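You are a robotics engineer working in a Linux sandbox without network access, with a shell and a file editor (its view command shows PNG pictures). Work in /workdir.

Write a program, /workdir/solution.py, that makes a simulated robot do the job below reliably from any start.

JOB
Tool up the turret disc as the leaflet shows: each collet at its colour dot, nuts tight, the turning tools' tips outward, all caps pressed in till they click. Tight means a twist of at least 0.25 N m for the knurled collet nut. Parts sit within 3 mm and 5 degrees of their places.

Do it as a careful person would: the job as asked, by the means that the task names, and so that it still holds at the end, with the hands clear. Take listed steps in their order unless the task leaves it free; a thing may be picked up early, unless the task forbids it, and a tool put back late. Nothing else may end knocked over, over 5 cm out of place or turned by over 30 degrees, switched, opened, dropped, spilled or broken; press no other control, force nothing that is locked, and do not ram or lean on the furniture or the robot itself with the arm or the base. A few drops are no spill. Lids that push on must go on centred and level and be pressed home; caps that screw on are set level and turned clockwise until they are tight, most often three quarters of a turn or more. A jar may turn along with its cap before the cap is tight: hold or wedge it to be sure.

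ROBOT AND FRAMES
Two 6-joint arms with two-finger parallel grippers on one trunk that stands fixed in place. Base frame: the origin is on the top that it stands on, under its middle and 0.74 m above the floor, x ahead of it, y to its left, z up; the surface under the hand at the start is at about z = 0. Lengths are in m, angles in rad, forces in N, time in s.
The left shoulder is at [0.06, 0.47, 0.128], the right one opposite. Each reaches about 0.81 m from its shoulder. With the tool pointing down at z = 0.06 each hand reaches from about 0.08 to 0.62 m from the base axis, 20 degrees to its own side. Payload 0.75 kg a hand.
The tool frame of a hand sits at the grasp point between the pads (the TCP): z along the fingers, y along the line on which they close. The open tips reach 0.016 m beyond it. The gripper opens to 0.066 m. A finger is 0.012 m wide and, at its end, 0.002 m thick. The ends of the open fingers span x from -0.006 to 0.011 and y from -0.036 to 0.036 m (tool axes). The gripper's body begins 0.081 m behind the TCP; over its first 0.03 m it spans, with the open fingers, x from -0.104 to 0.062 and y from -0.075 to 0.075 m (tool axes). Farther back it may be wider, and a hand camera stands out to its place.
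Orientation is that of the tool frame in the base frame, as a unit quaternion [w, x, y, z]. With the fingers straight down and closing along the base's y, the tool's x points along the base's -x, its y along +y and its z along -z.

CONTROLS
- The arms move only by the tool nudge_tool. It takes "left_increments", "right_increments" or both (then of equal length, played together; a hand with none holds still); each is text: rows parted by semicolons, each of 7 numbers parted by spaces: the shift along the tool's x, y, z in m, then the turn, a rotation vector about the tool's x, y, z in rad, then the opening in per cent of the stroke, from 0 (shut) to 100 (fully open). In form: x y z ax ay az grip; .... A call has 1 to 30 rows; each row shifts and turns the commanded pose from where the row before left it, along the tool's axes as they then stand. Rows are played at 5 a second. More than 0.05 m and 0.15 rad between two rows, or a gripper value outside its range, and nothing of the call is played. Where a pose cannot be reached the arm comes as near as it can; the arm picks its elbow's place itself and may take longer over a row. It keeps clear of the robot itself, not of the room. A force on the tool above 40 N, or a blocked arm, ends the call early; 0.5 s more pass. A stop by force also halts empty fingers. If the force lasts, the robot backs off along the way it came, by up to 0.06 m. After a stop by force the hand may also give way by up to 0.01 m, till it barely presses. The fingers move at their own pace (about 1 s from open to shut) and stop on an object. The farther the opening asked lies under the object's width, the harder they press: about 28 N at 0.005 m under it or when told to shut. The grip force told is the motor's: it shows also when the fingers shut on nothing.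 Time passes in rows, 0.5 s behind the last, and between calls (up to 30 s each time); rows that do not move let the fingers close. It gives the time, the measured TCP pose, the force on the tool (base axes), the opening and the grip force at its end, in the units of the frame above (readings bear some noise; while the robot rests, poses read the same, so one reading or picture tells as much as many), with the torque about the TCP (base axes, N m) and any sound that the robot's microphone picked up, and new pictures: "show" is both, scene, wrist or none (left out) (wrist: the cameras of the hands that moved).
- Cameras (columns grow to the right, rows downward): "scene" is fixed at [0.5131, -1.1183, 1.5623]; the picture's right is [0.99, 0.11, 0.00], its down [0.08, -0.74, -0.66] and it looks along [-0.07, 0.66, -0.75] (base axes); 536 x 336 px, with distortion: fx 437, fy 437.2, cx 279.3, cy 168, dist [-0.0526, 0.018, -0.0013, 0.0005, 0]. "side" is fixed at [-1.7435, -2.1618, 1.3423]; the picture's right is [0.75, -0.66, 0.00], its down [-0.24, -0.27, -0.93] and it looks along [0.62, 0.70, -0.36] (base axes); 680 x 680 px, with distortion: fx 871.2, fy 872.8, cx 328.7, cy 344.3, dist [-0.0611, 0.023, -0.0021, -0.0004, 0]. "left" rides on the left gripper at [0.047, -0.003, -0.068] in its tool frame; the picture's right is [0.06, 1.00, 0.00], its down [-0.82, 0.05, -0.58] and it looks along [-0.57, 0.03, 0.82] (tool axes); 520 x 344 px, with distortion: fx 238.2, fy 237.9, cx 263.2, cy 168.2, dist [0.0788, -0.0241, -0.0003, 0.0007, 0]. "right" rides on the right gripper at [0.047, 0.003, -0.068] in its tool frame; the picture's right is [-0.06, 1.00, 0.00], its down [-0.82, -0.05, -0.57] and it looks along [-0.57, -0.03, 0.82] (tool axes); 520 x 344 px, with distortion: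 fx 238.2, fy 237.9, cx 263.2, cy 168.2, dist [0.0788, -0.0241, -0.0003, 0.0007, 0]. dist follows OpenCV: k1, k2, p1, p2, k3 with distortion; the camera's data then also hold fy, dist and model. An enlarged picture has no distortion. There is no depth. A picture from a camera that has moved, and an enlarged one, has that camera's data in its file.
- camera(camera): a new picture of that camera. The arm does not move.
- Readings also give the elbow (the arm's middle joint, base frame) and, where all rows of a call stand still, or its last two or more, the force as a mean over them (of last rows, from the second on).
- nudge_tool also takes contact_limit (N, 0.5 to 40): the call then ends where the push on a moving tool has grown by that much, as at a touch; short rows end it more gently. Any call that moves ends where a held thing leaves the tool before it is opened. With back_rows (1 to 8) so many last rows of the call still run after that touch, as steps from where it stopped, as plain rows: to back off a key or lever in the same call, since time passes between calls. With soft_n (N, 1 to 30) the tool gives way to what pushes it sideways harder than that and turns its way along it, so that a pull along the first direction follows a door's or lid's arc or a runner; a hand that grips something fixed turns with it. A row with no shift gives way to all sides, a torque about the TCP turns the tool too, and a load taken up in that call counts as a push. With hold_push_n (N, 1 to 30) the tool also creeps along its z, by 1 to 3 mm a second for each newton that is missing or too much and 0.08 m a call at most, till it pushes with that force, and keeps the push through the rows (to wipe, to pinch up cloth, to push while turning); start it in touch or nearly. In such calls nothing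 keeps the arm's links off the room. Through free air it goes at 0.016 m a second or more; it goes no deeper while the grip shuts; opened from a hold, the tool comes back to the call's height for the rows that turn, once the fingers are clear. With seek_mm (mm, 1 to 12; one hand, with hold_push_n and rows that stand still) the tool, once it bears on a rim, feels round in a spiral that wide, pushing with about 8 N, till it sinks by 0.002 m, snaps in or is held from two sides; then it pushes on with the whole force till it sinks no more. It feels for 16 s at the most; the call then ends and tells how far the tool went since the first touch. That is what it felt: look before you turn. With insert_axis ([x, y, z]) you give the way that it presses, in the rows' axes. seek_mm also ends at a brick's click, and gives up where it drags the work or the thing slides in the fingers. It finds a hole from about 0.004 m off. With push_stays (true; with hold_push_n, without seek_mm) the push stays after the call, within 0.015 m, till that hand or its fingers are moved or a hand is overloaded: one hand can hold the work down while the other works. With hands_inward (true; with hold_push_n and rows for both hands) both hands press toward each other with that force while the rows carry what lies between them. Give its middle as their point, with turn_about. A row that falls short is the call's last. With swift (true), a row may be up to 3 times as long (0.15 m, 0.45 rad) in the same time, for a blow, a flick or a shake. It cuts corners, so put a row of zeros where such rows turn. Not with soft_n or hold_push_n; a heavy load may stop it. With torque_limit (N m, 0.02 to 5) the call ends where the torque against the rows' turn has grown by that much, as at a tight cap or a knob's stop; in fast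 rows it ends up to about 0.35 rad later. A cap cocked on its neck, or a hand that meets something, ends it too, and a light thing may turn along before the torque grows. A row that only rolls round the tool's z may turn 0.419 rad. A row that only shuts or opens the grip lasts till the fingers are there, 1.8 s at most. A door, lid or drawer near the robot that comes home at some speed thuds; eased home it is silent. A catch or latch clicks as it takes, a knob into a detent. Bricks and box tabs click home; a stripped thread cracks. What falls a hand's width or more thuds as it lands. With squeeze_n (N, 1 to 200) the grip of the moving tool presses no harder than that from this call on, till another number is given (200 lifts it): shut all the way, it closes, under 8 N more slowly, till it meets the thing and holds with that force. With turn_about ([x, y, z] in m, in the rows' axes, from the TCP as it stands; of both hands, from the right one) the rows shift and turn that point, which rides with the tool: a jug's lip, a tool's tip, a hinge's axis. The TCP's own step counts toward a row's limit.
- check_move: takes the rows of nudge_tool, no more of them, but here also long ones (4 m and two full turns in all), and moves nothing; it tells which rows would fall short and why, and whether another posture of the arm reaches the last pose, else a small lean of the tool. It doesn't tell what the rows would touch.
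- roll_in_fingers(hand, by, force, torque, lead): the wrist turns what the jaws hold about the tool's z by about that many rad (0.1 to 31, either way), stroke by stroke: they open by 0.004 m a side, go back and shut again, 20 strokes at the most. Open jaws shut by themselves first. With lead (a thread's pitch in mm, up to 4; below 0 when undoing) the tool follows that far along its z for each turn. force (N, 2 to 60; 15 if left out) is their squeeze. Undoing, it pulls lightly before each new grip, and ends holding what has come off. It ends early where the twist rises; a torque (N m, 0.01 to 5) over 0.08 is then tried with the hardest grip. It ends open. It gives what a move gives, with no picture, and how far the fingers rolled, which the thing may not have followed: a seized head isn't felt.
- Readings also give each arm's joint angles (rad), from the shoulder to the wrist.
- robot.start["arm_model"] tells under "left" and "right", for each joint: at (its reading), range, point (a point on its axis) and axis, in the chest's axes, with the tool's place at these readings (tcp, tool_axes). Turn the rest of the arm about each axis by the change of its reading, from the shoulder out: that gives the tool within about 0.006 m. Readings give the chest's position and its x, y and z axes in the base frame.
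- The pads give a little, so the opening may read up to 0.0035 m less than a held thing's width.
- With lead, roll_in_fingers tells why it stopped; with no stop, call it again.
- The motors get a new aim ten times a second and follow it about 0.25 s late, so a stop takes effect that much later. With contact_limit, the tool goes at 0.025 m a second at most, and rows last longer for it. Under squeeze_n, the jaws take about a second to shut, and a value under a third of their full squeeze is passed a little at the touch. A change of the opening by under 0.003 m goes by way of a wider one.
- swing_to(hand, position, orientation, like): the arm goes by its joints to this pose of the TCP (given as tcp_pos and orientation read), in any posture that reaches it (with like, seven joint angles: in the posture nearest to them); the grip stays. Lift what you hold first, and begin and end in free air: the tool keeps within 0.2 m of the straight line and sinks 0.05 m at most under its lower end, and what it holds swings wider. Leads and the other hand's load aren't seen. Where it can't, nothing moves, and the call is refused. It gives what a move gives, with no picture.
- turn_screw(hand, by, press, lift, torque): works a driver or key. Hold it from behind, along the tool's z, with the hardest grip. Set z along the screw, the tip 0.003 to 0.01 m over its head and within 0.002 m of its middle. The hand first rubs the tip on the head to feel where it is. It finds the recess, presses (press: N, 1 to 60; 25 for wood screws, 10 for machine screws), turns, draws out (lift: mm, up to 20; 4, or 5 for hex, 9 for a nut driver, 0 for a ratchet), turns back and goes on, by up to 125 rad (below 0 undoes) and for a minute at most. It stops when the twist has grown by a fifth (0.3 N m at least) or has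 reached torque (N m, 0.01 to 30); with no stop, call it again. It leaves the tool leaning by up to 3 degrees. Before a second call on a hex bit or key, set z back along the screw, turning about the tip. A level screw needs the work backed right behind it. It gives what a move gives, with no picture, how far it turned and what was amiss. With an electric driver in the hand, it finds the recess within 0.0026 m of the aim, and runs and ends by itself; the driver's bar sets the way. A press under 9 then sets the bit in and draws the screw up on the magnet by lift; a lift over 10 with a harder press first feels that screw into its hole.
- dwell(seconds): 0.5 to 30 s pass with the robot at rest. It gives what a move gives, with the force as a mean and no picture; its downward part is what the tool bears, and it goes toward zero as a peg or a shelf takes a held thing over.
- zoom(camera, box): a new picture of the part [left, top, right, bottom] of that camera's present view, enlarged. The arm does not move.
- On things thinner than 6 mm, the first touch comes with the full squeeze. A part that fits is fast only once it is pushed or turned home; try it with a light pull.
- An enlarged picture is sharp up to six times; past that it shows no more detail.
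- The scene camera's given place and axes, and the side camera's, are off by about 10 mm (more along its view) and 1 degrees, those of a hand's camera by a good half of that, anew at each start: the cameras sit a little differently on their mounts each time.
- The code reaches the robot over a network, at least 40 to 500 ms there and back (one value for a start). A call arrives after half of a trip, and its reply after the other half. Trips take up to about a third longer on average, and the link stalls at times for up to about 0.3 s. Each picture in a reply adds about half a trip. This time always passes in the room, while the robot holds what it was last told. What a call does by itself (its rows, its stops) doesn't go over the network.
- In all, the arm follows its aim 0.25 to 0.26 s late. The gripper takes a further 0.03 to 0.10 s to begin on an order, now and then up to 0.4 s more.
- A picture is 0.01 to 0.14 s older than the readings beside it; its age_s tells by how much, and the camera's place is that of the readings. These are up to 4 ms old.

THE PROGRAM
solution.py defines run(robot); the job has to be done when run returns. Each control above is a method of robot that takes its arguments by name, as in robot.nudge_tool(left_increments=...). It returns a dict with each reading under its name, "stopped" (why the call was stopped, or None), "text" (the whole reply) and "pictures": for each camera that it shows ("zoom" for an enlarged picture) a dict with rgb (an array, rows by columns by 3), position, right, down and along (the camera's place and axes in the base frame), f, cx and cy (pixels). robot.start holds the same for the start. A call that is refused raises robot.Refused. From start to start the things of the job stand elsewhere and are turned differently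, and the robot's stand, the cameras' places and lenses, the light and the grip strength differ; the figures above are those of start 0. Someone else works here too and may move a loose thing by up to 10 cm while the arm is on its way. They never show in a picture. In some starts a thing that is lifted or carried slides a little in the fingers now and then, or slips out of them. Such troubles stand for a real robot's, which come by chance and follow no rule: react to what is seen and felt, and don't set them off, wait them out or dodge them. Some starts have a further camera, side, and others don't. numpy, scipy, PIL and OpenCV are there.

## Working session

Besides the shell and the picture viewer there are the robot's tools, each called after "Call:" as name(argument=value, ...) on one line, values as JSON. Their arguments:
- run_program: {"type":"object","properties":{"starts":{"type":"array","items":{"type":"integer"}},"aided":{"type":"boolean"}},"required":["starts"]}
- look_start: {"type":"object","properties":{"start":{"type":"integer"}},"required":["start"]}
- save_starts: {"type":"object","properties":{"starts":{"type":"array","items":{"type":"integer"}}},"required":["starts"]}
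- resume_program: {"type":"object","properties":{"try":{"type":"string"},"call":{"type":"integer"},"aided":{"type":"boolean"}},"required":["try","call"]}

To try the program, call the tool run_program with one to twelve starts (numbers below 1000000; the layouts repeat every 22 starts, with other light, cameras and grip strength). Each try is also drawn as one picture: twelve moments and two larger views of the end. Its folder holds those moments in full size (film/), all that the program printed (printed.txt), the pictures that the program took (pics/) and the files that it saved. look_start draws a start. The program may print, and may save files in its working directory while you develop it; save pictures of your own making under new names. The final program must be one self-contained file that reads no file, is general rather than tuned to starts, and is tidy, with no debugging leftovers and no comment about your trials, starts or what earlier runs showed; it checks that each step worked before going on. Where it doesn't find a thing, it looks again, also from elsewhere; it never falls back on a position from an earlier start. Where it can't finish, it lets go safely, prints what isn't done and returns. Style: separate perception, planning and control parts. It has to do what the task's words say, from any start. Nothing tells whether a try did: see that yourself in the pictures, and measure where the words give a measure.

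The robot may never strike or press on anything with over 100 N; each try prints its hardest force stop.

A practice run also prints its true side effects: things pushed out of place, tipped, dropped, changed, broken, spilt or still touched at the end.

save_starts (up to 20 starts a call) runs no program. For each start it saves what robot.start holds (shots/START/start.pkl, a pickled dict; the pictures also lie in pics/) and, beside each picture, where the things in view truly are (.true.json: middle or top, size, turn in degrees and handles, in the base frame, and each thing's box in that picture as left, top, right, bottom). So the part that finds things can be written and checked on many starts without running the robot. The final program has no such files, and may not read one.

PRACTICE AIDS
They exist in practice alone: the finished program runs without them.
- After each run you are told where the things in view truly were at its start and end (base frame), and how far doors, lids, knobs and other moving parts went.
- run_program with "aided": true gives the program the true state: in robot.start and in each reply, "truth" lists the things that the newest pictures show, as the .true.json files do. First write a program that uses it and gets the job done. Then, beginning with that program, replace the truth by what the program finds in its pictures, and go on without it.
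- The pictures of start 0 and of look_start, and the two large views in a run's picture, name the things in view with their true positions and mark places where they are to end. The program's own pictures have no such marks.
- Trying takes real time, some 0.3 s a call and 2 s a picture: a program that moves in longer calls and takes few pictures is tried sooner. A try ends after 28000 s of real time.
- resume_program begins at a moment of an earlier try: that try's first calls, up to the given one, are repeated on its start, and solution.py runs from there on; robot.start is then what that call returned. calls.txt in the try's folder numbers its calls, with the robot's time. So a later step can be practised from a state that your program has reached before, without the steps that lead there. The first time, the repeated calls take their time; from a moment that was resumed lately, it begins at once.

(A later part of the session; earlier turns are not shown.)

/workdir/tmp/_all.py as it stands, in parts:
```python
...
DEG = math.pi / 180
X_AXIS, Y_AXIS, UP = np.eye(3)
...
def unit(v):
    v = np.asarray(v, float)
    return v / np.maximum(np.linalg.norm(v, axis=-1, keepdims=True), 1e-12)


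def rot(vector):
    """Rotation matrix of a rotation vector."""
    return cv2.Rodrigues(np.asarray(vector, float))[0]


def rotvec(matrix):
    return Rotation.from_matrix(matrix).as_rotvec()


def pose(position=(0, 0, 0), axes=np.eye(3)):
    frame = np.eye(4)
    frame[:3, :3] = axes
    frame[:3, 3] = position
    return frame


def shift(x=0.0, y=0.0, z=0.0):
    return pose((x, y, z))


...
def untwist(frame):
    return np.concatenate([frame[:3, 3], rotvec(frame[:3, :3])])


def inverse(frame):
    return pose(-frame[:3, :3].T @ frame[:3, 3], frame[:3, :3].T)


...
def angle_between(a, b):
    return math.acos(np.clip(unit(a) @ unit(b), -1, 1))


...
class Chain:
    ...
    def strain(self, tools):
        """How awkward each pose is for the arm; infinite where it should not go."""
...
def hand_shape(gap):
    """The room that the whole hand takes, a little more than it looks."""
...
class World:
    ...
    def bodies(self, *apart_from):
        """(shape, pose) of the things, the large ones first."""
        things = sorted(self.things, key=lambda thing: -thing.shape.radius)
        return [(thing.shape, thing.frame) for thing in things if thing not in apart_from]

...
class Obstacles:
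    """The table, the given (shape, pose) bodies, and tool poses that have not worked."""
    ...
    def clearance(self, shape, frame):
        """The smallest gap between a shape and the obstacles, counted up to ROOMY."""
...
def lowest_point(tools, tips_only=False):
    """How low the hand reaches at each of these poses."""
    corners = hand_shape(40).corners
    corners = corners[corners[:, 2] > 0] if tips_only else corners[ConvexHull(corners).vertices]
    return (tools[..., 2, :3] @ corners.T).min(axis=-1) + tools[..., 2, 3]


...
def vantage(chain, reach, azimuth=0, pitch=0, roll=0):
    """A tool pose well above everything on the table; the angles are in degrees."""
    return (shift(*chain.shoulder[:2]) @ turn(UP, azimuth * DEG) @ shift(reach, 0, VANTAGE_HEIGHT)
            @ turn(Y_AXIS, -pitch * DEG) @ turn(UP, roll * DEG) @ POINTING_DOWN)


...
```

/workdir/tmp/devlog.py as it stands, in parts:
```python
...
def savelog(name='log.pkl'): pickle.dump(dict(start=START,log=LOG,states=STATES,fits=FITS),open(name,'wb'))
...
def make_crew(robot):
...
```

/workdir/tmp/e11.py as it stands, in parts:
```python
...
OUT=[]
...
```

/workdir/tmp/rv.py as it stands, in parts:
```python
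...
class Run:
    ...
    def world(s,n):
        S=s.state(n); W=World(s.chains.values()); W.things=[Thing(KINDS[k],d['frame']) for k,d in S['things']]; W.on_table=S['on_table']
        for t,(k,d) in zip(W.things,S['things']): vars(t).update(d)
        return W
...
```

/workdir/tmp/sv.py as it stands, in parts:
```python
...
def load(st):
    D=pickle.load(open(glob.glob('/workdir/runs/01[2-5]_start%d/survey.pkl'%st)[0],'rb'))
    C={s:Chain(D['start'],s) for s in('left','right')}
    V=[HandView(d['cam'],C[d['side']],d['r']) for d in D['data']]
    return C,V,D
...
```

```bash
cd /workdir; cat > tmp/t37.py <<'E'
exec(open('/workdir/tmp/dev.py').read())
np.set_printoptions(precision=1,suppress=True,linewidth=250)
O=[x for f in sorted(glob.glob('/workdir/runs/%s_start*/out.pkl'%sys.argv[1])) for x in pickle.load(open(f,'rb'))]
for v in sorted({o[0] for o in O}):
    S=[o for o in O if o[0]==v]; e=np.array([np.hypot(*o[2][-2][:2]) for o in S])*1e3
    tilt=[np.linalg.norm(rotvec(o[3][:3,:3].T@o[4][:3,:3]))/DEG for o in S]
    print(v,'calls %.1f'%np.mean([o[1] for o in S]),'err med %.2f p80 %.2f max %.2f'%(np.median(e),np.percentile(e,80),e.max()),'tilt %.2f %.2f'%(np.mean(tilt),max(tilt)),'push',np.percentile([-o[2][-1][2]*1e3 for o in S],[0,50,100]),'z',np.percentile([o[2][-2][2]*1e3 for o in S],[0,50,100]))
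if len(sys.argv)>2:
    for o in O:
        if o[0]==sys.argv[2]:
            rad=unit((o[3][:3,3]-(.06,.47,0))*(1,1,0)); ax=np.array([rad,np.cross(UP,rad),-UP])
            print('%2.0f'%(angle_between(o[3][:3,2],-UP)/DEG),' '.join('%.1f,%.1f,%.0f'%tuple(ax@r*1e3) for r in o[2][:-1]))
E
python tmp/t37.py 029 C
```

```text
A calls 5.3 err med 0.60 p80 1.16 max 2.87 tilt 0.32 0.84 push [ 0. -0.  0.] z [-1.8  0.6  4. ]
B calls 5.7 err med 0.63 p80 0.84 max 1.21 tilt 0.67 1.29 push [-1.8 -0.   1.2] z [-0.3  0.6  2. ]
C calls 5.7 err med 0.71 p80 0.87 max 1.49 tilt 0.69 1.36 push [-0.3 -0.   2.1] z [-0.3  0.5  3. ]
D calls 5.5 err med 0.68 p80 1.03 max 1.83 tilt 0.48 1.48 push [-0.2 -0.   2.6] z [-0.2  0.9  2.7]
E calls 4.4 err med 0.66 p80 1.08 max 2.28 tilt 0.85 2.38 push [-4.5 -0.   3.5] z [-0.3  1.4  5.5]
 0 -0.4,1.8,17 0.3,1.3,12 0.1,0.8,8 0.3,-0.2,5 0.5,-0.7,1 0.2,0.6,1 -0.9,0.5,1 -0.1,0.5,-1
 0 -0.6,1.5,16 0.0,-0.8,12 0.4,-0.7,8 -0.5,-0.7,6 -0.3,-0.6,4 0.7,-0.6,-2
10 0.3,2.3,20 -0.7,0.6,16 0.4,0.1,9 0.6,-0.8,4 -0.2,-0.7,3 -0.2,-0.8,3 -0.2,-0.2,2 -0.7,-0.1,-1
 0 0.7,0.2,17 0.5,0.1,13 0.0,0.3,10 -0.4,0.2,7 0.5,0.3,2 -0.3,0.3,0
10 -1.2,0.3,17 -0.1,-0.7,11 -0.2,-0.7,6 0.3,-0.8,4 0.5,-0.5,4 0.3,-0.4,3 -0.5,0.4,-1
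40 2.2,-0.6,14 0.4,-0.8,15 -0.4,-0.3,10 -0.6,0.7,5 -0.8,0.5,4 0.0,-0.9,3 0.1,-0.8,3 0.6,-0.5,2 0.4,0.5,2 0.2,-0.2,1 -0.3,-0.7,-2
 0 0.3,-2.4,18 0.3,0.1,13 -0.0,1.3,8 -0.1,1.1,4 -0.2,1.1,4 -0.7,0.2,3 -0.6,0.1,3 0.9,0.2,-1
25 2.5,-1.6,16 -0.1,0.3,13 -0.5,0.2,8 -0.2,0.5,3 -0.0,0.9,-1
25 -0.4,-2.3,15 0.7,-0.0,10 0.2,0.5,6 0.6,0.4,3 0.4,0.4,2 -1.0,0.3,1 -0.3,0.4,0
 0 -0.3,-1.3,13 -0.1,-1.2,8 0.2,-0.2,3 -0.3,0.3,0
 0 0.2,0.8,19 0.9,-0.1,14 -0.8,-0.8,12 0.3,-0.5,7 0.5,0.9,3 0.4,0.7,2 0.6,-0.5,1 -0.0,-0.6,-1
 0 1.1,0.5,15 0.8,0.5,12 0.0,0.2,9 -0.7,-0.1,6 -0.2,0.2,3 0.7,-0.2,-1
40 -0.1,-1.1,17 -0.8,0.3,12 0.2,0.4,8 -1.3,0.4,3 0.3,-0.0,1 -0.0,-0.1,-0
10 0.7,-1.3,18 0.1,-0.1,15 0.0,0.6,12 -0.3,0.6,6 0.2,0.4,2 -0.5,-0.4,-2
 0 1.0,0.8,15 -1.1,-0.1,10 -0.4,-0.5,5 -0.7,-0.3,0
25 -0.6,0.8,12 0.2,0.8,8 0.1,0.7,6 0.3,-0.2,2 0.1,-0.3,1 -0.1,-0.4,-0
10 0.6,1.2,16 -0.2,1.1,12 -0.3,-0.0,7 0.7,-0.1,2 -0.2,-0.0,-1
 0 2.4,-0.6,16 0.6,-0.3,14 -0.2,-0.5,9 -0.3,-0.4,4 0.6,-0.5,-1
 0 1.2,0.6,16 -0.1,0.0,10 -0.8,0.0,6 0.1,-0.1,3 0.6,-0.1,-0
10 -1.0,1.2,21 0.2,-0.3,15 0.2,-0.4,12 1.0,-0.3,8 0.1,-0.5,5 -0.7,-0.4,0
40 1.1,-1.5,18 0.5,-1.1,16 0.5,0.2,12 -0.4,0.5,8 -0.3,0.7,2 -0.4,0.8,2 -0.0,0.2,1 0.0,-0.0,-0
10 -0.5,-0.2,12 0.2,-0.6,9 1.5,-0.3,4 1.0,0.4,4 0.5,0.4,4 -2.1,0.2,3 -0.2,-0.3,-1
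40 -1.1,-1.3,13 -0.7,-1.6,8 1.7,-0.6,4 1.4,-0.8,3 1.1,-0.5,1 0.9,-0.2,-0
 0 1.9,1.2,18 1.1,0.6,16 0.1,-0.3,12 -0.4,-0.9,9 -0.6,0.8,5 -0.4,0.6,4 -0.3,-0.7,3 0.6,-0.7,2 0.5,-0.5,2 -0.9,-0.1,0
10 4.4,1.4,16 3.7,1.4,16 -0.8,-0.2,15 -4.4,-0.8,12 -1.4,0.1,2 -0.1,0.3,-2
25 1.2,-1.7,17 0.1,-0.7,15 0.7,-0.4,11 -0.0,-0.0,7 -1.3,0.2,3 -0.0,0.1,1 0.6,0.5,-0
 0 0.4,-2.6,18 0.1,-1.8,13 0.6,0.6,7 -0.7,-0.5,4 -0.9,-1.0,3 -0.1,-0.6,1 0.7,0.4,-3
10 -0.1,-2.8,20 0.5,-0.5,16 -0.3,0.9,13 0.6,0.9,7 -0.2,0.2,4 -0.5,-0.6,-1
 0 0.9,-1.8,17 0.3,-1.3,15 0.3,0.9,11 0.7,0.3,7 -0.2,0.1,6 -0.7,0.3,3 -0.9,0.1,3 0.0,0.4,1 -0.3,0.2,0
25 0.5,2.8,17 0.6,1.0,12 -0.6,-0.4,7 0.4,-0.7,4 -0.5,-1.0,3 -0.4,-1.0,3 0.4,1.3,1 0.5,1.4,0
```

```bash
cd /workdir; cat > tmp/e12.py <<'E'
def run(robot):
    crew,_=make_crew(robot); arm=crew.arms[0]; ch=arm.chain; rng=np.random.default_rng(1); OUT=[]
    base=Obstacles(crew.world.bodies(),table=False)
    while len(OUT)<300:
        lean=rng.choice([0,10,20,30,45,70])*DEG; az=rng.uniform(0,6.28)
        T=shift(z=rng.uniform(-.295,-.22))@vantage(ch,rng.uniform(.11,.3),rng.uniform(-125,60),0,rng.uniform(-160,160))
        T=pose(T[:3,3],rot(np.array([np.cos(az),np.sin(az),0])*lean)@T[:3,:3])
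        if not ch.strain(T)<4 or lowest_point(T[None])[0]<0 or base.clearance(hand_shape(50),T)<.002: continue
        up=shift(z=.2)@T
        rows=[untwist(inverse(arm.reading)@up),untwist(inverse(up)@T)]
        try: r=robot.check_move(left_increments=';'.join(' '.join('%.5f'%v for v in (*x,75)) for x in rows))
        except robot.Refused as e: print(e); OUT.append((T,None)); continue
        OUT.append((T,{k:v for k,v in r.items() if k!='pictures'}))
    pickle.dump(OUT,open('out.pkl','wb')); savelog()
E
tmp/mk.sh tmp/devlog.py tmp/e12.py; cat src/h_search.py
```

```text
2722 solution.py
LOOKALIKES = {"steel": ("grey", "white", "steel"), "white": ("grey", "white"), "yellow": ("yellow", "gold"),
              "gold": ("yellow", "gold")}
REFLECTIONS = {"steel": ("table", "black"), "black": ("grey",)}


def find_disc_in(view):
    """The disc's pose from its three colour dots and its edges, or None."""
    level = (DISC_LEVEL + HUB_HEIGHT) * MM
    spots = []
    for colour in COLLET_STATIONS:
        _, _, stats, centres = cv2.connectedComponentsWithStats(view.colours[colour].astype(np.uint8))
        centres = centres[(stats[:, 4] > 12) & (stats[:, 4] < 2500)]
        spots.append(view.on_level(centres, level)[:, :2] @ (1, 1j) if len(centres) else [])
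    pattern = np.array([dot(colour)[:2, 3] @ (1, 1j) for colour in COLLET_STATIONS])
    offsets, eye, fits = pattern - pattern.mean(), view.frame[:3, 3], []
    for triple in map(np.array, itertools.product(*spots)):
        factor = np.vdot(offsets, triple - triple.mean()) / np.vdot(offsets, offsets)
        if abs(abs(factor) - 1) < 0.25 and np.abs(factor * offsets - triple + triple.mean()).max() < 8 * MM:
            centre = triple.mean() - factor * pattern.mean()
            place = eye + ((centre.real, centre.imag, level) - eye) / abs(factor) - UP * HUB_HEIGHT * MM
            fits.append(fit_pose(DISC.shape, pose(place, rot(UP * np.angle(factor))), [view],
                                 np.array([12, 8, 6, 4, 2]) * MM, [0.02] * 3 + [0.05] * 3))
    return max((fit for fit in fits if fit.support > 0.42), key=lambda fit: fit.support, default=None)


class Search:
    """Finds things in a set of placed views, by their colours first and then by their edges."""

    PLAIN = 0.46
    LIKELY = 0.38

    def __init__(self, world, views, *apart_from):
        self.world, self.views, self.apart_from = world, views, apart_from

    def unexplained(self, view, colour, bodies):
        """Pixels of the colour that no known thing accounts for; NaN where one would look the same."""
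        expected = cv2.dilate(view.paint(bodies), np.ones((3, 3)))
        alike = np.isin(expected, [COLOURS.index(name) for name in LOOKALIKES.get(colour, (colour,))])
        if colour == "steel":
            alike |= (expected == COLOURS.index("black")) & ~view.colours["white"]
        glint = 0.5 * (colour == "black") * (view.colours["grey"] & ~view.colours["white"] & (expected == 0))
        return np.where(alike, np.nan, np.maximum(view.colours[colour], glint))

    def seeds(self, kind, most, near=None, within=None):
        """Places on the table and on the fixtures where something of the kind's colour stands out."""
        world = self.world
        ground = world.ground(world.grid)
        points = world.grid + (ground + min(kind.shape.radius * 0.6, 0.035))[..., None] * UP
        bodies = world.bodies()
        heat = world.mosaic(self.views, [self.unexplained(view, kind.colour, bodies) for view in self.views], points)
        heat *= world.on_table & (ground < 0.075)
        if near is not None:
            heat *= np.linalg.norm(points[..., :2] - near[:2], axis=-1) < within
        size = min(kind.shape.radius, 0.12) / world.CELL
        heat = cv2.GaussianBlur(heat, (0, 0), 0.3 * size)
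        spots = []
        while len(spots) < most and heat.max() > 0.08:
            row, column = np.unravel_index(heat.argmax(), heat.shape)
            spots.append(world.grid[row, column] + UP * ground[row, column])
            cv2.circle(heat, (int(column), int(row)), int(max(0.8 * size, 4)), 0, -1)
        return spots

    def best_views(self, spot, radius, count, bodies):
        """The views that show a place best."""
        ring = spot + np.vstack([np.pad(regular(8, radius * 0.7), ((0, 0), (0, 1))), (0, 0, 0)])
        merits = []
        for view in self.views:
            spots = apply(inverse(view.frame), ring)
            clear = view.shows(view.project(spots)) & (spots[:, 2] > 0.03)
            for shape, frame in bodies:
                if clear.any() and shape.radius > 0.1:
                    back = inverse(frame)
                    clear &= ~shape.hides(apply(back, ring), apply(back, view.frame[:3, 3]))
            merits.append(clear.mean() ** 3 * view.focal[0] / np.linalg.norm(spots[-1]))
        return [self.views[i] for i in np.argsort(merits)[::-1][:count] if merits[i] > 0.15 * max(merits)]

    @staticmethod
    def slide(shape, frame, views, reach):
        """The level shift that lays the shape's outline best on the views' edges, and its score."""
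        steps = np.linspace(-reach, reach, 17)
        moves = np.stack(np.meshgrid(steps, steps, [0.0]), axis=-1).reshape(-1, 3)
        middle = apply(frame, shape.middle)
        scores, total = np.zeros(len(moves)), 10.0
        for view in views:
            _, pixels, normals, weights = outline_in(view, shape, inverse(view.frame) @ frame)
            every = len(pixels) // 60 + 1
            offsets = view.pixels(middle + moves) - view.pixels(middle)
            u, v = np.rint(pixels[::every, None] + offsets).astype(int).T
            bins = np.rint(np.arctan2(normals[::every, 1], normals[::every, 0]) * 8 / math.pi).astype(int) % 8
            scores += view.edge_maps[bins, v.clip(0, view.height - 1), u.clip(0, view.width - 1)] @ weights[::every]
            total += weights[::every].sum()
        return scores.max() / total, shift(*moves[scores.argmax()]) @ frame

    def colour_agreement(self, shape, frame, view, strays, bodies):
        """How well the shape's silhouette covers its colours, and no more of them is left beside it."""
        def range_of(body, place):
            return np.linalg.norm(apply(place, body.middle) - view.frame[:3, 3])

        distance = range_of(shape, frame)
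        rack = self.world.rack_round(frame)
        painted = view.paint([(shape, frame)], rack.frame[2, 3] if rack else -np.inf)
        clear = ~view.blocked & (view.paint([b for b in bodies if b[0].radius < 0.1 and range_of(*b) < distance]) == 0)
        inside = (painted > 0) & clear
        if inside.sum() < 10:
            return 0.0, 0.0
        right = 0.0
        for number in np.unique(painted[inside]):
            name, area = COLOURS[number], inside & (painted == number)
            glints = np.any([view.colours[other][area] for other in REFLECTIONS.get(name, (name,))], axis=0)
            right += np.maximum(view.colours[name][area], 0.6 * glints) @ np.where(np.isnan(strays[area]), 0.5, 1)
        width = 2 * int(0.012 * view.focal[0] / distance) + 1
        beside = (cv2.dilate(painted, np.ones((width, width))) > 0) & (painted == 0) & clear
        return right / (inside.sum() + (strays[beside] == 1).sum()), math.sqrt(inside.sum())

    def judge(self, kind, guesses, views, reaches, spread):
        """Fit each guess to the views; returns the best (score, pose)."""
        bodies = self.world.bodies(*self.apart_from)
        strays = [self.unexplained(view, kind.colour, bodies) for view in views]
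        results = [(0.0, guesses[0])]
        for frame in guesses:
            fit = fit_pose(kind.shape, frame, views, np.array(reaches) * MM, spread, others=bodies)
            if self.world.has_room(kind.shape, fit.frame, *self.apart_from):
                shares, sizes = np.transpose([self.colour_agreement(kind.shape, fit.frame, view, stray, bodies)
                                              for view, stray in zip(views, strays)])
                support = fit.support * fit.seen / (fit.seen + 10)
                results.append((math.sqrt(support * (shares @ sizes) / max(sizes.sum(), 1)), fit.frame))
        return max(results, key=lambda result: result[0])

    def identify(self, kind, spot):
        """The best resting pose for a thing of the kind near a spot on the ground: (score, pose)."""
        shape = kind.shape
        views = self.best_views(spot + UP * min(0.6 * shape.radius, 0.04), shape.radius, 4, self.world.bodies())
        if not views:
            return 0.0, shift(*spot)
        large = shape.radius > 0.1
        guesses = []
        for rest in kind.free_rests:
            slid = [self.slide(shape, shift(*spot) @ turn(UP, angle) @ rest, views[:3], max(0.018, 0.3 * shape.radius))
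                    for angle in kind.headings(rest, (6 if large else 15) * DEG)]
            guesses += sorted(slid, key=lambda guess: -guess[0])[:3]
        guesses = [frame for _, frame in sorted(guesses, key=lambda guess: -guess[0])[:6]]
        if large:
            return self.judge(kind, guesses, views, (20, 12, 8, 5, 3), [20 * MM, 20 * MM, 0.3 * MM, 0.05 * DEG, 0.05 * DEG, 10 * DEG])
        return self.judge(kind, guesses, views, (5, 3, 2, 1.5), [5 * MM, 5 * MM, 1.5 * MM, 3 * DEG, 3 * DEG, 10 * DEG])

    def identify_upright(self, kind, hole):
        """The best pose for a thing of the kind that stands in a hole: (score, pose)."""
        views = self.best_views(apply(hole, (0, 0, 0.04)), 0.015, 3, self.world.bodies())
        if not views:
            return 0.0, hole
        guesses = [self.slide(kind.shape, hole @ turn(UP, angle), views, 5 * MM) for angle in kind.headings(hole, 45 * DEG)]
        guesses = [frame for _, frame in sorted(guesses, key=lambda guess: -guess[0])[:3]]
        return self.judge(kind, guesses, views, (3, 2, 1.2), [3 * MM, 3 * MM, MM, 2 * DEG, 2 * DEG, 10 * DEG])

    def find_racked(self, kinds, rack):
        """Share the listed things out among the rack's holes, and add those that are borne out to the world."""
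        layouts = []
        for frame in RACK.twins(rack.frame):
            layouts.append([])
            for row, holes in RACK_ROWS:
                row = [kind for kind in row if kind in kinds]
                sightings = [[self.identify_upright(kind, frame @ hole) for hole in holes] for kind in row]
                gains = np.array([[max(score - self.LIKELY, 0) for score, _ in line] for line in sightings])
                gains = gains.reshape(len(row), len(holes))
                layouts[-1] += [(gains[i, k], row[i], sightings[i][k][1]) for i, k in zip(*linear_sum_assignment(-gains))]
        for gain, kind, frame in max(layouts, key=lambda layout: sum(entry[0] for entry in layout)):
            if gain > 0:
                self.world.add(kind, frame)

    def find(self, kinds, near=None, within=None):
        """Add to the world those of the listed things that are plainly seen.

        Returns them, and the (score, kind, pose) of doubtful sightings of the others.
        """
        wanted, found, tried = list(kinds), [], []
        for _ in range(4):
            for kind in dict.fromkeys(wanted):
                for spot in self.seeds(kind, wanted.count(kind) + 3, near, within):
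                    if not any(k is kind and np.linalg.norm(spot - s) < 0.012 for k, s, _, _ in tried):
                        tried.append((kind, spot, *self.identify(kind, spot)))
            before = len(found)
            for kind, _, score, frame in sorted(tried, key=lambda entry: -entry[2]):
                if score > self.PLAIN and kind in wanted and self.world.has_room(kind.shape, frame):
                    found.append(self.world.add(kind, frame))
                    wanted.remove(kind)
            if not wanted or len(found) == before:
                break
            tried = [entry for entry in tried
                     if all(np.linalg.norm(entry[1] - thing.middle) > 0.1 for thing in found[before:])]
        doubtful = [(score, kind, frame) for kind, _, score, frame in tried if kind in wanted and score > 0.25]
        return found, sorted(doubtful, key=lambda entry: -entry[0])
```

Call:
run_program(starts=[134])

```text
start 134: the program ran to its end; ended at 36 s after 300 calls; force stops 0; side effects: none; picture: runs/030_start134/film.png
truly, at the start (base frame, m): collet holder middle [0.551, 0.37, 0.037], turned -135.0 degrees; red collet middle [0.411, -0.119, 0.038], turned -72.0 degrees; gold spot drill middle [0.467, -0.078, 0.037], turned -72.0 degrees; collet holder middle [0.577, 0.532, 0.037], turned -146.0 degrees; yellow collet middle [0.434, -0.19, 0.038], turned -72.0 degrees; black twist drill middle [0.482, -0.124, 0.042], turned -72.0 degrees; collet holder middle [0.212, 0.186, 0.037], turned -2.0 degrees; green collet middle [0.457, -0.261, 0.038], turned -72.0 degrees; silver reamer middle [0.497, -0.17, 0.041], turned -72.0 degrees; turning holder middle [0.112, 0.249, 0.037], turned -118.0 degrees; black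 facing tool middle [0.503, -0.218, 0.039], turned -72.0 degrees; turning holder middle [0.247, 0.434, 0.023], turned -122.0 degrees; silver threading tool middle [0.519, -0.264, 0.039], turned -72.0 degrees; knurled collet nut middle [0.283, -0.006, 0.013], turned 79.0 degrees; knurled collet nut middle [0.223, -0.078, 0.013], turned 31.0 degrees; knurled collet nut middle [0.324, -0.26, 0.013], turned -10.0 degrees
truly, at the end (base frame, m): collet holder middle [0.551, 0.37, 0.037], turned -135.0 degrees; red collet middle [0.411, -0.119, 0.038], turned -72.0 degrees; gold spot drill middle [0.467, -0.078, 0.037], turned -72.0 degrees; collet holder middle [0.577, 0.532, 0.037], turned -146.0 degrees; yellow collet middle [0.434, -0.19, 0.038], turned -72.0 degrees; black twist drill middle [0.482, -0.124, 0.042], turned -72.0 degrees; collet holder middle [0.212, 0.186, 0.037], turned -2.0 degrees; green collet middle [0.457, -0.261, 0.038], turned -72.0 degrees; silver reamer middle [0.497, -0.17, 0.041], turned -72.0 degrees; turning holder middle [0.112, 0.249, 0.037], turned -118.0 degrees; black facing tool middle [0.503, -0.218, 0.039], turned -72.0 degrees; turning holder middle [0.247, 0.434, 0.023], turned -122.0 degrees; silver threading tool middle [0.519, -0.264, 0.039], turned -72.0 degrees; knurled collet nut middle [0.283, -0.006, 0.013], turned 79.0 degrees; knurled collet nut middle [0.223, -0.078, 0.013], turned 31.0 degrees; knurled collet nut middle [0.324, -0.26, 0.013], turned -10.0 degrees
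```

```bash
cd /workdir; wc -l src/*.py tmp/devlog.py tmp/e8.py tmp/e11.py; cat tmp/mk.sh
```

```text
   278 src/a_geometry.py
   113 src/b_kinematics.py
   194 src/c_view.py
   237 src/d_catalogue.py
    45 src/e_fitting.py
    55 src/f_calibration.py
    79 src/g_world.py
   191 src/h_search.py
    53 src/i_survey.py
    49 src/j_tracking.py
   101 src/k_clearance.py
   204 src/l_grasps.py
    71 src/m_lookout.py
   178 src/n_routes.py
    26 src/o_strokes.py
   207 src/p_arm.py
   138 src/q_scout.py
   105 src/r_handling.py
   141 src/s_fitter.py
    90 src/t_job.py
   111 tmp/devlog.py
    31 tmp/e8.py
    53 tmp/e11.py
  2750 total
#!/bin/bash
# usage: mk.sh [extra.py]  -> solution.py = src/*.py (+ extra)
cd /workdir; python - "$@" <<'P'
import glob,sys
parts=[open(f).read().strip('\n') for f in sorted(glob.glob('src/*.py'))+sys.argv[1:]]
open('solution.py','w').write('\n\n\n'.join(parts)+'\n')
P
python -m py_compile solution.py && wc -l solution.py
```

```bash
cd /workdir; cat src/p_arm.py src/s_fitter.py
```

```text
# =============================================================================
# Control: one arm
# =============================================================================

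class Trouble(Exception):
    """A step did not go as it should; spot is where things may no longer be as they were seen."""

    def __init__(self, message, spot=None):
        super().__init__(message)
        self.spot = spot


class GiveUp(Exception):
    """The job cannot be finished."""


class Link:
    """The robot, and its latest reply."""

    def __init__(self, robot):
        self.robot = robot
        self.reply = robot.start
        self.snaps = 0

    def call(self, control, **arguments):
        try:
            reply = getattr(self.robot, control)(**arguments)
        except self.robot.Refused as refusal:
            raise Trouble(f"{control} was refused: {refusal}") from refusal
        self.reply = {**self.reply, **reply}
        self.snaps += "snap" in str(reply.get("heard"))
        return reply


class Arm:
    # How far each joint trails its command before friction lets it move.
    PLAY = np.array([2.4, 12, 9, 2.2, 3.8, 2.4]) * 1e-3
    STROKE = 66.0

    def __init__(self, link, side):
        self.link, self.side = link, side
        self.chain = Chain(link.reply, side)
        self.lead = np.zeros(6)
        self.lag = np.zeros(3)   # how far the last move fell short, beyond what the play explains
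        self.opening = self.STROKE
        self.lens = HandView(link.reply["pictures"][side], self.chain, link.reply)
        self.held = None    # the thing in the fingers
        self.grasp = None   # how it was meant to be held
        self.grip = None    # its pose in the tool's frame

    @property
    def reading(self):
        return self.chain.read_tool(self.link.reply)

    @property
    def tool(self):
        """Where the tool truly is."""
        return self.chain.true_tool(self.reading, self.chain.joints_for(self.reading))

    @property
    def gap(self):
        return self.link.reply[self.side + "_finger_gap"] / MM

    @property
    def force(self):
        return np.array(self.link.reply[self.side + "_wrist_force"])

    def moving_bodies(self):
        hand = (hand_shape(round(self.gap)), np.eye(4))
        return [hand, (self.held.shape, self.grip)] if self.held else [hand]

    def send(self, steps, **options):
        """Play steps of the tool, each along its own axes; returns the last reply."""
        opening = min(100.0, 100 * self.opening / self.STROKE)
        rows = [" ".join(f"{value:.6f}" for value in (*step, opening)) for step in steps]
        for first in range(0, len(rows), 30):
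            last = first + 30 >= len(rows)
            arguments = {**options, "show": options.get("show", "none") if last else "none"}
            reply = self.link.call("nudge_tool", **{self.side + "_increments": ";".join(rows[first:first + 30])}, **arguments)
            if reply["stopped"]:
                break
        if self.held:
            self.held.frame = self.tool @ self.grip
            if self.gap < self.grasp.width - 6 or "left the tool" in (reply["stopped"] or ""):
                thing, self.held = self.held, None
                thing.frame = shift(z=-thing.frame[2, 3]) @ thing.frame
                raise Trouble(f"the {thing.kind.name} slipped from the {self.side} hand", thing.middle)
        return reply

    def rest(self, rows=1, **options):
        return self.send([np.zeros(6)] * rows, **options)

    def set_opening(self, opening, **options):
        self.opening = opening
        return self.rest(**options)

    def move(self, waypoints, straight=False, speed=0.2, **options):
        """Go through true tool poses, by straight lines or by the joints, allowing for the joints' play."""
        chain = self.chain
        start = chain.joints_for(self.reading)
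        before, lead, steps = start, self.lead, []
        for waypoint in waypoints:
            goal = chain.joints_for(chain.reading_for(waypoint))
            way = np.sign(goal - before) * (np.abs(goal - before) > 0.12 * self.PLAY)
            needed = np.clip(0.4 * np.abs(goal - before), 0.3 * self.PLAY, self.PLAY)
            command, lead = before + lead, np.where(way != 0, way * np.maximum(way * lead, needed), lead)
            steps += self.steps_between(command, before + lead, goal + lead, straight, speed)
            if waypoint is not waypoints[-1]:
                steps.append(np.zeros(6))
            before = goal
        self.lead = np.zeros(6)
        reply = self.send(steps, **options)
        if not reply["stopped"]:
            reached = chain.joints_for(self.reading)
            self.lead = np.clip(goal + lead - reached, -self.PLAY, self.PLAY)
            self.lag = (chain.links(goal + lead)[2] - chain.links(reached + self.lead)[2])[:3, 3]
        return reply

    def steps_between(self, command, a, b, straight, speed):
        """Rows that take the command, which is now near the joint angles a, from there to b."""
        start, end = self.chain.links(a)[2], self.chain.links(b)[2]
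        count = max(1, math.ceil(np.abs(b - a).max() / 0.16), math.ceil(np.linalg.norm((end - start)[:3, 3]) / speed * 5))
        while True:
            times = np.linspace(0, 1, count + 1)
            shares = times - 0.6 * np.sin(2 * math.pi * times) / (2 * math.pi)
            poses = [blend(start, end, share) if straight else self.chain.links(a + (b - a) * share)[2] for share in shares]
            steps = [untwist(inverse(p) @ q) for p, q in zip([self.chain.links(command)[2]] + poses[1:], poses[1:])]
            if all(np.linalg.norm(step[:3]) < 0.048 and np.linalg.norm(step[3:]) < 0.145 for step in steps):
                return steps
            count += 1 + count // 10

    def settle(self, target, point=(0, 0, 0), across=0.5 * MM, along=1.0 * MM, tries=7):
        """Correct the tool's pose until a point that rides with it is in place; returns its remaining error."""
        for attempt in range(tries + 1):
            tool = self.tool
            error = apply(target, point) - apply(tool, point)
            askew = np.linalg.norm(rotvec(target[:3, :3].T @ tool[:3, :3])) > 0.8 * DEG
            ease = 1 + 0.15 * attempt
            if attempt == tries or (math.hypot(*error[:2]) < across * ease and abs(error[2]) < along * ease and not askew):
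                return error
            self.move([target if askew else shift(*error) @ tool], straight=True, speed=0.05)

    def glide(self, target, way, step=0.012, give=0.007):
        """Come to a pose along a line, in steps that each mend the last one's error.

        Returns False, with the push taken off, where something holds the tool back by more than give.
        """
        behind, short = 0.0, (target - self.tool)[:3, 3] @ way
        for _ in range(math.ceil(abs(short) / step) + 8):
            left = short * (1 - 1 / max(1, math.ceil(short / step)))
            if self.move([shift(*-way * left) @ target], straight=True, speed=0.07)["stopped"]:
                return False
            behind, short = max(0.0, behind + self.lag @ way), (target - self.tool)[:3, 3] @ way
            if behind > give:
                self.send([untwist(shift(*-way @ self.tool[:3, :3] * min(behind, 0.04)))])
                return False
            if short < 2 * MM:
                break
        return short < 4 * MM

    def view(self):
        reply = self.link.call("camera", camera=self.side)
        return HandView(reply["pictures"][self.side], self.chain, self.link.reply)

    def zoom(self, points, most=6.0):
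        """An enlarged view that holds the points."""
        pixels = self.lens.project(apply(inverse(self.tool @ self.chain.true_mount()), points))
        reply = self.link.call("zoom", camera=self.side, box=self.lens.box_round(pixels, most))
        return HandView(reply["pictures"]["zoom"], self.chain, self.link.reply)


class Crew:
    """Both arms, moving among the things of the world and keeping out of each other's way."""

    def __init__(self, robot):
        self.link = Link(robot)
        self.arms = [Arm(self.link, side) for side in ("left", "right")]
        self.world = World([arm.chain for arm in self.arms])
        self.lowest = VANTAGE_HEIGHT - 0.035   # travel stays this high till the table's things are known

    def other(self, arm):
        return self.arms[1 - self.arms.index(arm)]

    def arm_for(self, hold):
        return next(arm for arm in self.arms if arm.chain is hold.chain)

    def travel(self, arm, goal):
        """Move an arm to a pose, round the things and the other hand."""
        other = self.other(arm)
        bodies = self.world.bodies(arm.held) + [(hand_shape(round(other.gap)), other.tool)]
        path = plan_path(arm.chain, Obstacles(bodies), arm.moving_bodies(), arm.tool, goal, self.lowest)
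        if path is None:
            raise Trouble(f"the {arm.side} arm has no clear way")
        reply = arm.move(path)
        if reply["stopped"]:
            raise Trouble(f"the {arm.side} arm was stopped on its way: {reply['stopped']}", arm.tool[:3, 3])

    def park(self, arm):
        if np.linalg.norm(arm.tool[:3, 3] - vantage(arm.chain, 0.2)[:3, 3]) > 0.03:
            self.travel(arm, vantage(arm.chain, 0.2))

    def go(self, arm, goal):
        """Move an arm to a pose, with the other one out of the way."""
        other = self.other(arm)
        if (other.tool[1, 3] - goal[1, 3]) * np.sign(other.chain.shoulder[1]) < 0.4 or abs(other.tool[1, 3]) < 0.3:
            self.park(other)
        self.travel(arm, goal)
# =============================================================================
# Control: seating the parts
# =============================================================================

class Fitter:
    """Does one step's work at the disc."""

    PROBES = [(0, 0), (0, 0), (1.5, 0), (-1.5, 0), (0, 1.5), (0, -1.5), (3, 0), (-3, 0)]
    CAP_PUSH = 25
    SEEN = 0.3

    def __init__(self, crew, scout, handler, step):
        self.crew, self.world, self.scout, self.handler, self.step = crew, crew.world, scout, handler, step
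        self.disc = self.world.all_of(DISC)[0]
        self.place = self.disc.frame @ step.place

    def fitted(self, kind):
        """The thing of a kind that is already fitted at this step's station, or None."""
        return next((thing for thing in self.world.all_of(kind)
                     if thing.fitted and np.linalg.norm((thing.frame - self.place)[:2, 3]) < 0.01), None)

    def sight_seat(self, arm):
        """The small motion from where the seat is held to be to where this hand sees it."""
        error = sight_fixed(self.world, arm.view(), self.disc, self.disc.frame).frame @ inverse(self.disc.frame)
        if self.step.seat is not DISC:
            seat = self.fitted(self.step.seat)
            view = arm.zoom(apply(seat.frame, seat.shape.corners[seat.shape.corners[:, 2] > 0.02]), 4)
            fit = sight_fixed(self.world, view, seat, error @ seat.frame)
            if fit.support > self.SEEN:
                error = fit.frame @ inverse(seat.frame)
        return error

    def above(self, arm, target, height):
        """The tool's pose with the held part that many millimetres over the target."""
        return shift(z=height * MM) @ target @ inverse(arm.grip)

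    def insert(self, hold):
        """Put the held part in its seat, unless it has moved so in the fingers that its way must be planned anew."""
        arm, step = self.crew.arm_for(hold), self.step
        thing, planned = arm.held, arm.grip
        self.place = shift(z=(self.place - hold.frame)[2, 3]) @ hold.frame
        self.crew.go(arm, self.above(arm, self.place, step.entry + 18))
        snaps = self.crew.link.snaps
        for probe in self.PROBES:
            self.handler.check_grip(arm)
            if np.abs(apply(arm.grip, thing.shape.corners) - apply(planned, thing.shape.corners)).max() > 7 * MM:
                return
            if self.lower(arm, probe) or self.crew.link.snaps > snaps:
                break
            arm.glide(self.above(arm, self.place, step.entry + 12), UP, give=0.03)
        else:
            raise Trouble(f"the {thing.kind.name} does not go in")
        if step.kind in CAPS:
            self.press(arm)
        thing.frame = self.place
        self.handler.let_go(arm, hold.opening)
        if step.kind in CAPS:
            self.snap_in(arm, thing, snaps)
        elif self.inspect(arm, thing, step.proud) > step.proud + 2.5:
            raise Trouble(f"the {thing.kind.name} has not gone all the way in")
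        thing.frame, thing.fitted = self.place, True

    def lower(self, arm, probe):
        """Let the held part down into its seat, aiming off by the probe; whether it went in."""
        step = self.step
        arm.glide(self.above(arm, self.place, step.entry + 9), -UP, give=0.02)
        target = self.sight_seat(arm) @ self.place
        across = arm.tool[:3, 1]
        target = shift(*(probe[0] * np.cross(across, UP) + probe[1] * across) * MM) @ target
        arm.settle(self.above(arm, target, step.entry + 4), point=arm.grip[:3, 3], across=0.5 * MM, along=2 * MM, tries=5)
        if step.kind is NUT:
            arm.glide(self.above(arm, target, 19), -UP, 0.012, 0.005)
            arm.settle(self.above(arm, target, 18), point=arm.grip[:3, 3], across=0.6 * MM, along=2 * MM, tries=4)
        else:
            arm.glide(self.above(arm, target, max(step.entry - 6, 0)), -UP, 0.005, 0.004)
        if (arm.held.frame - target)[2, 3] / MM < step.entry - 3.5:
            arm.glide(self.above(arm, target, step.proud - 3), -UP, 0.006, 0.007)
        return (arm.held.frame - target)[2, 3] / MM < step.proud + 4

    def press(self, arm):
        arm.lead[:] = 0
        arm.rest(12, hold_push_n=self.CAP_PUSH, insert_axis=[float(value) for value in -arm.tool[2, :3]])

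    def snap_in(self, arm, thing, snaps):
        """Press on a cap with shut fingers until it has clicked."""
        for _ in range(3):
            if self.crew.link.snaps > snaps:
                return
            self.inspect(arm, thing, self.step.proud)
            axes = arm.tool[:3, :3]
            tips = finger_shape(0).corners @ axes.T
            lowest = tips[tips[:, 2] < tips[:, 2].min() + 2 * MM].mean(axis=0)
            tool = pose(apply(thing.frame, (0, 0, thing.shape.bounds[1, 2])) - lowest, axes)
            arm.set_opening(0)
            arm.move([shift(z=0.02) @ tool], straight=True, speed=0.1)
            arm.settle(shift(z=0.012) @ tool, across=MM, along=3 * MM, tries=3)
            arm.glide(tool, -UP, 0.005, 0.005)
            self.press(arm)
            arm.glide(shift(z=0.03) @ tool, UP, give=0.03)
            arm.opening = arm.STROKE
            arm.move([tool @ shift(z=-BACK_OFF)], straight=True, speed=0.1)
        if self.crew.link.snaps == snaps:
            raise Trouble(f"the {thing.kind.name} does not click in")

    def inspect(self, arm, thing, expected):
        """Look that the part stands on its seat's axis; returns how many millimetres it is above its place."""
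        top = shift(z=self.step.entry * MM * 0.3) @ self.place
        view = arm.zoom(np.vstack([apply(frame, thing.shape.corners * (1.3, 1.3, 1)) for frame in (self.place, top)]), 4)
        heights = [expected, *np.arange(0, min(self.step.entry, 36) + 3, 4)]
        fit, height = sight_seated(self.world, [view], thing, self.place, heights)
        if fit.support < self.SEEN or height < -2.5:
            views = self.scout.close_ups([apply(self.place, thing.shape.middle)], 0.045, thing)
            fit, height = sight_seated(self.world, views, thing, self.place, heights)
        if fit.support < self.SEEN or height < -2.5:
            thing.fitted = False
            raise Trouble(f"the {thing.kind.name} is not in its seat", thing.middle)
        thing.frame = fit.frame
        return height

    def tighten(self, nut):
        """Screw a nut down, stroke by stroke, until it resists."""
        chain, tools = plan_stroke([arm.chain for arm in self.crew.arms], Obstacles(self.world.bodies(nut)), self.place)
        if chain is None:
            raise Trouble("no hand gets at the nut")
        arm = next(arm for arm in self.crew.arms if arm.chain is chain)
        arm.opening = NUT_OPENING
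        self.crew.go(arm, tools[0] @ shift(z=-BACK_OFF))
        height = self.inspect(arm, nut, self.step.proud)
        stops = tools[np.linspace(0, len(tools) - 1, len(tools) // 6 + 2).astype(int)]
        sweep = (len(tools) - 1) * STROKE_STEP
        arm.glide(shift(z=height * MM) @ tools[0], tools[0][:3, 2])
        for _ in range(math.ceil(32 / sweep)):
            arm.settle(shift(z=height * MM) @ tools[0], across=0.8 * MM, along=2 * MM, tries=3)
            arm.set_opening(0)
            height = max(0.0, height - NUT_LEAD * sweep / (2 * math.pi))
            reply = arm.move(list(shift(z=(height - 2) * MM) @ stops[1:]), straight=True, torque_limit=0.3)
            if reply["stopped"]:
                return arm, tools
            arm.set_opening(NUT_OPENING)
            arm.move(list(shift(z=height * MM) @ stops[-2::-1]), straight=True)
        raise Trouble("the nut does not come tight")
```

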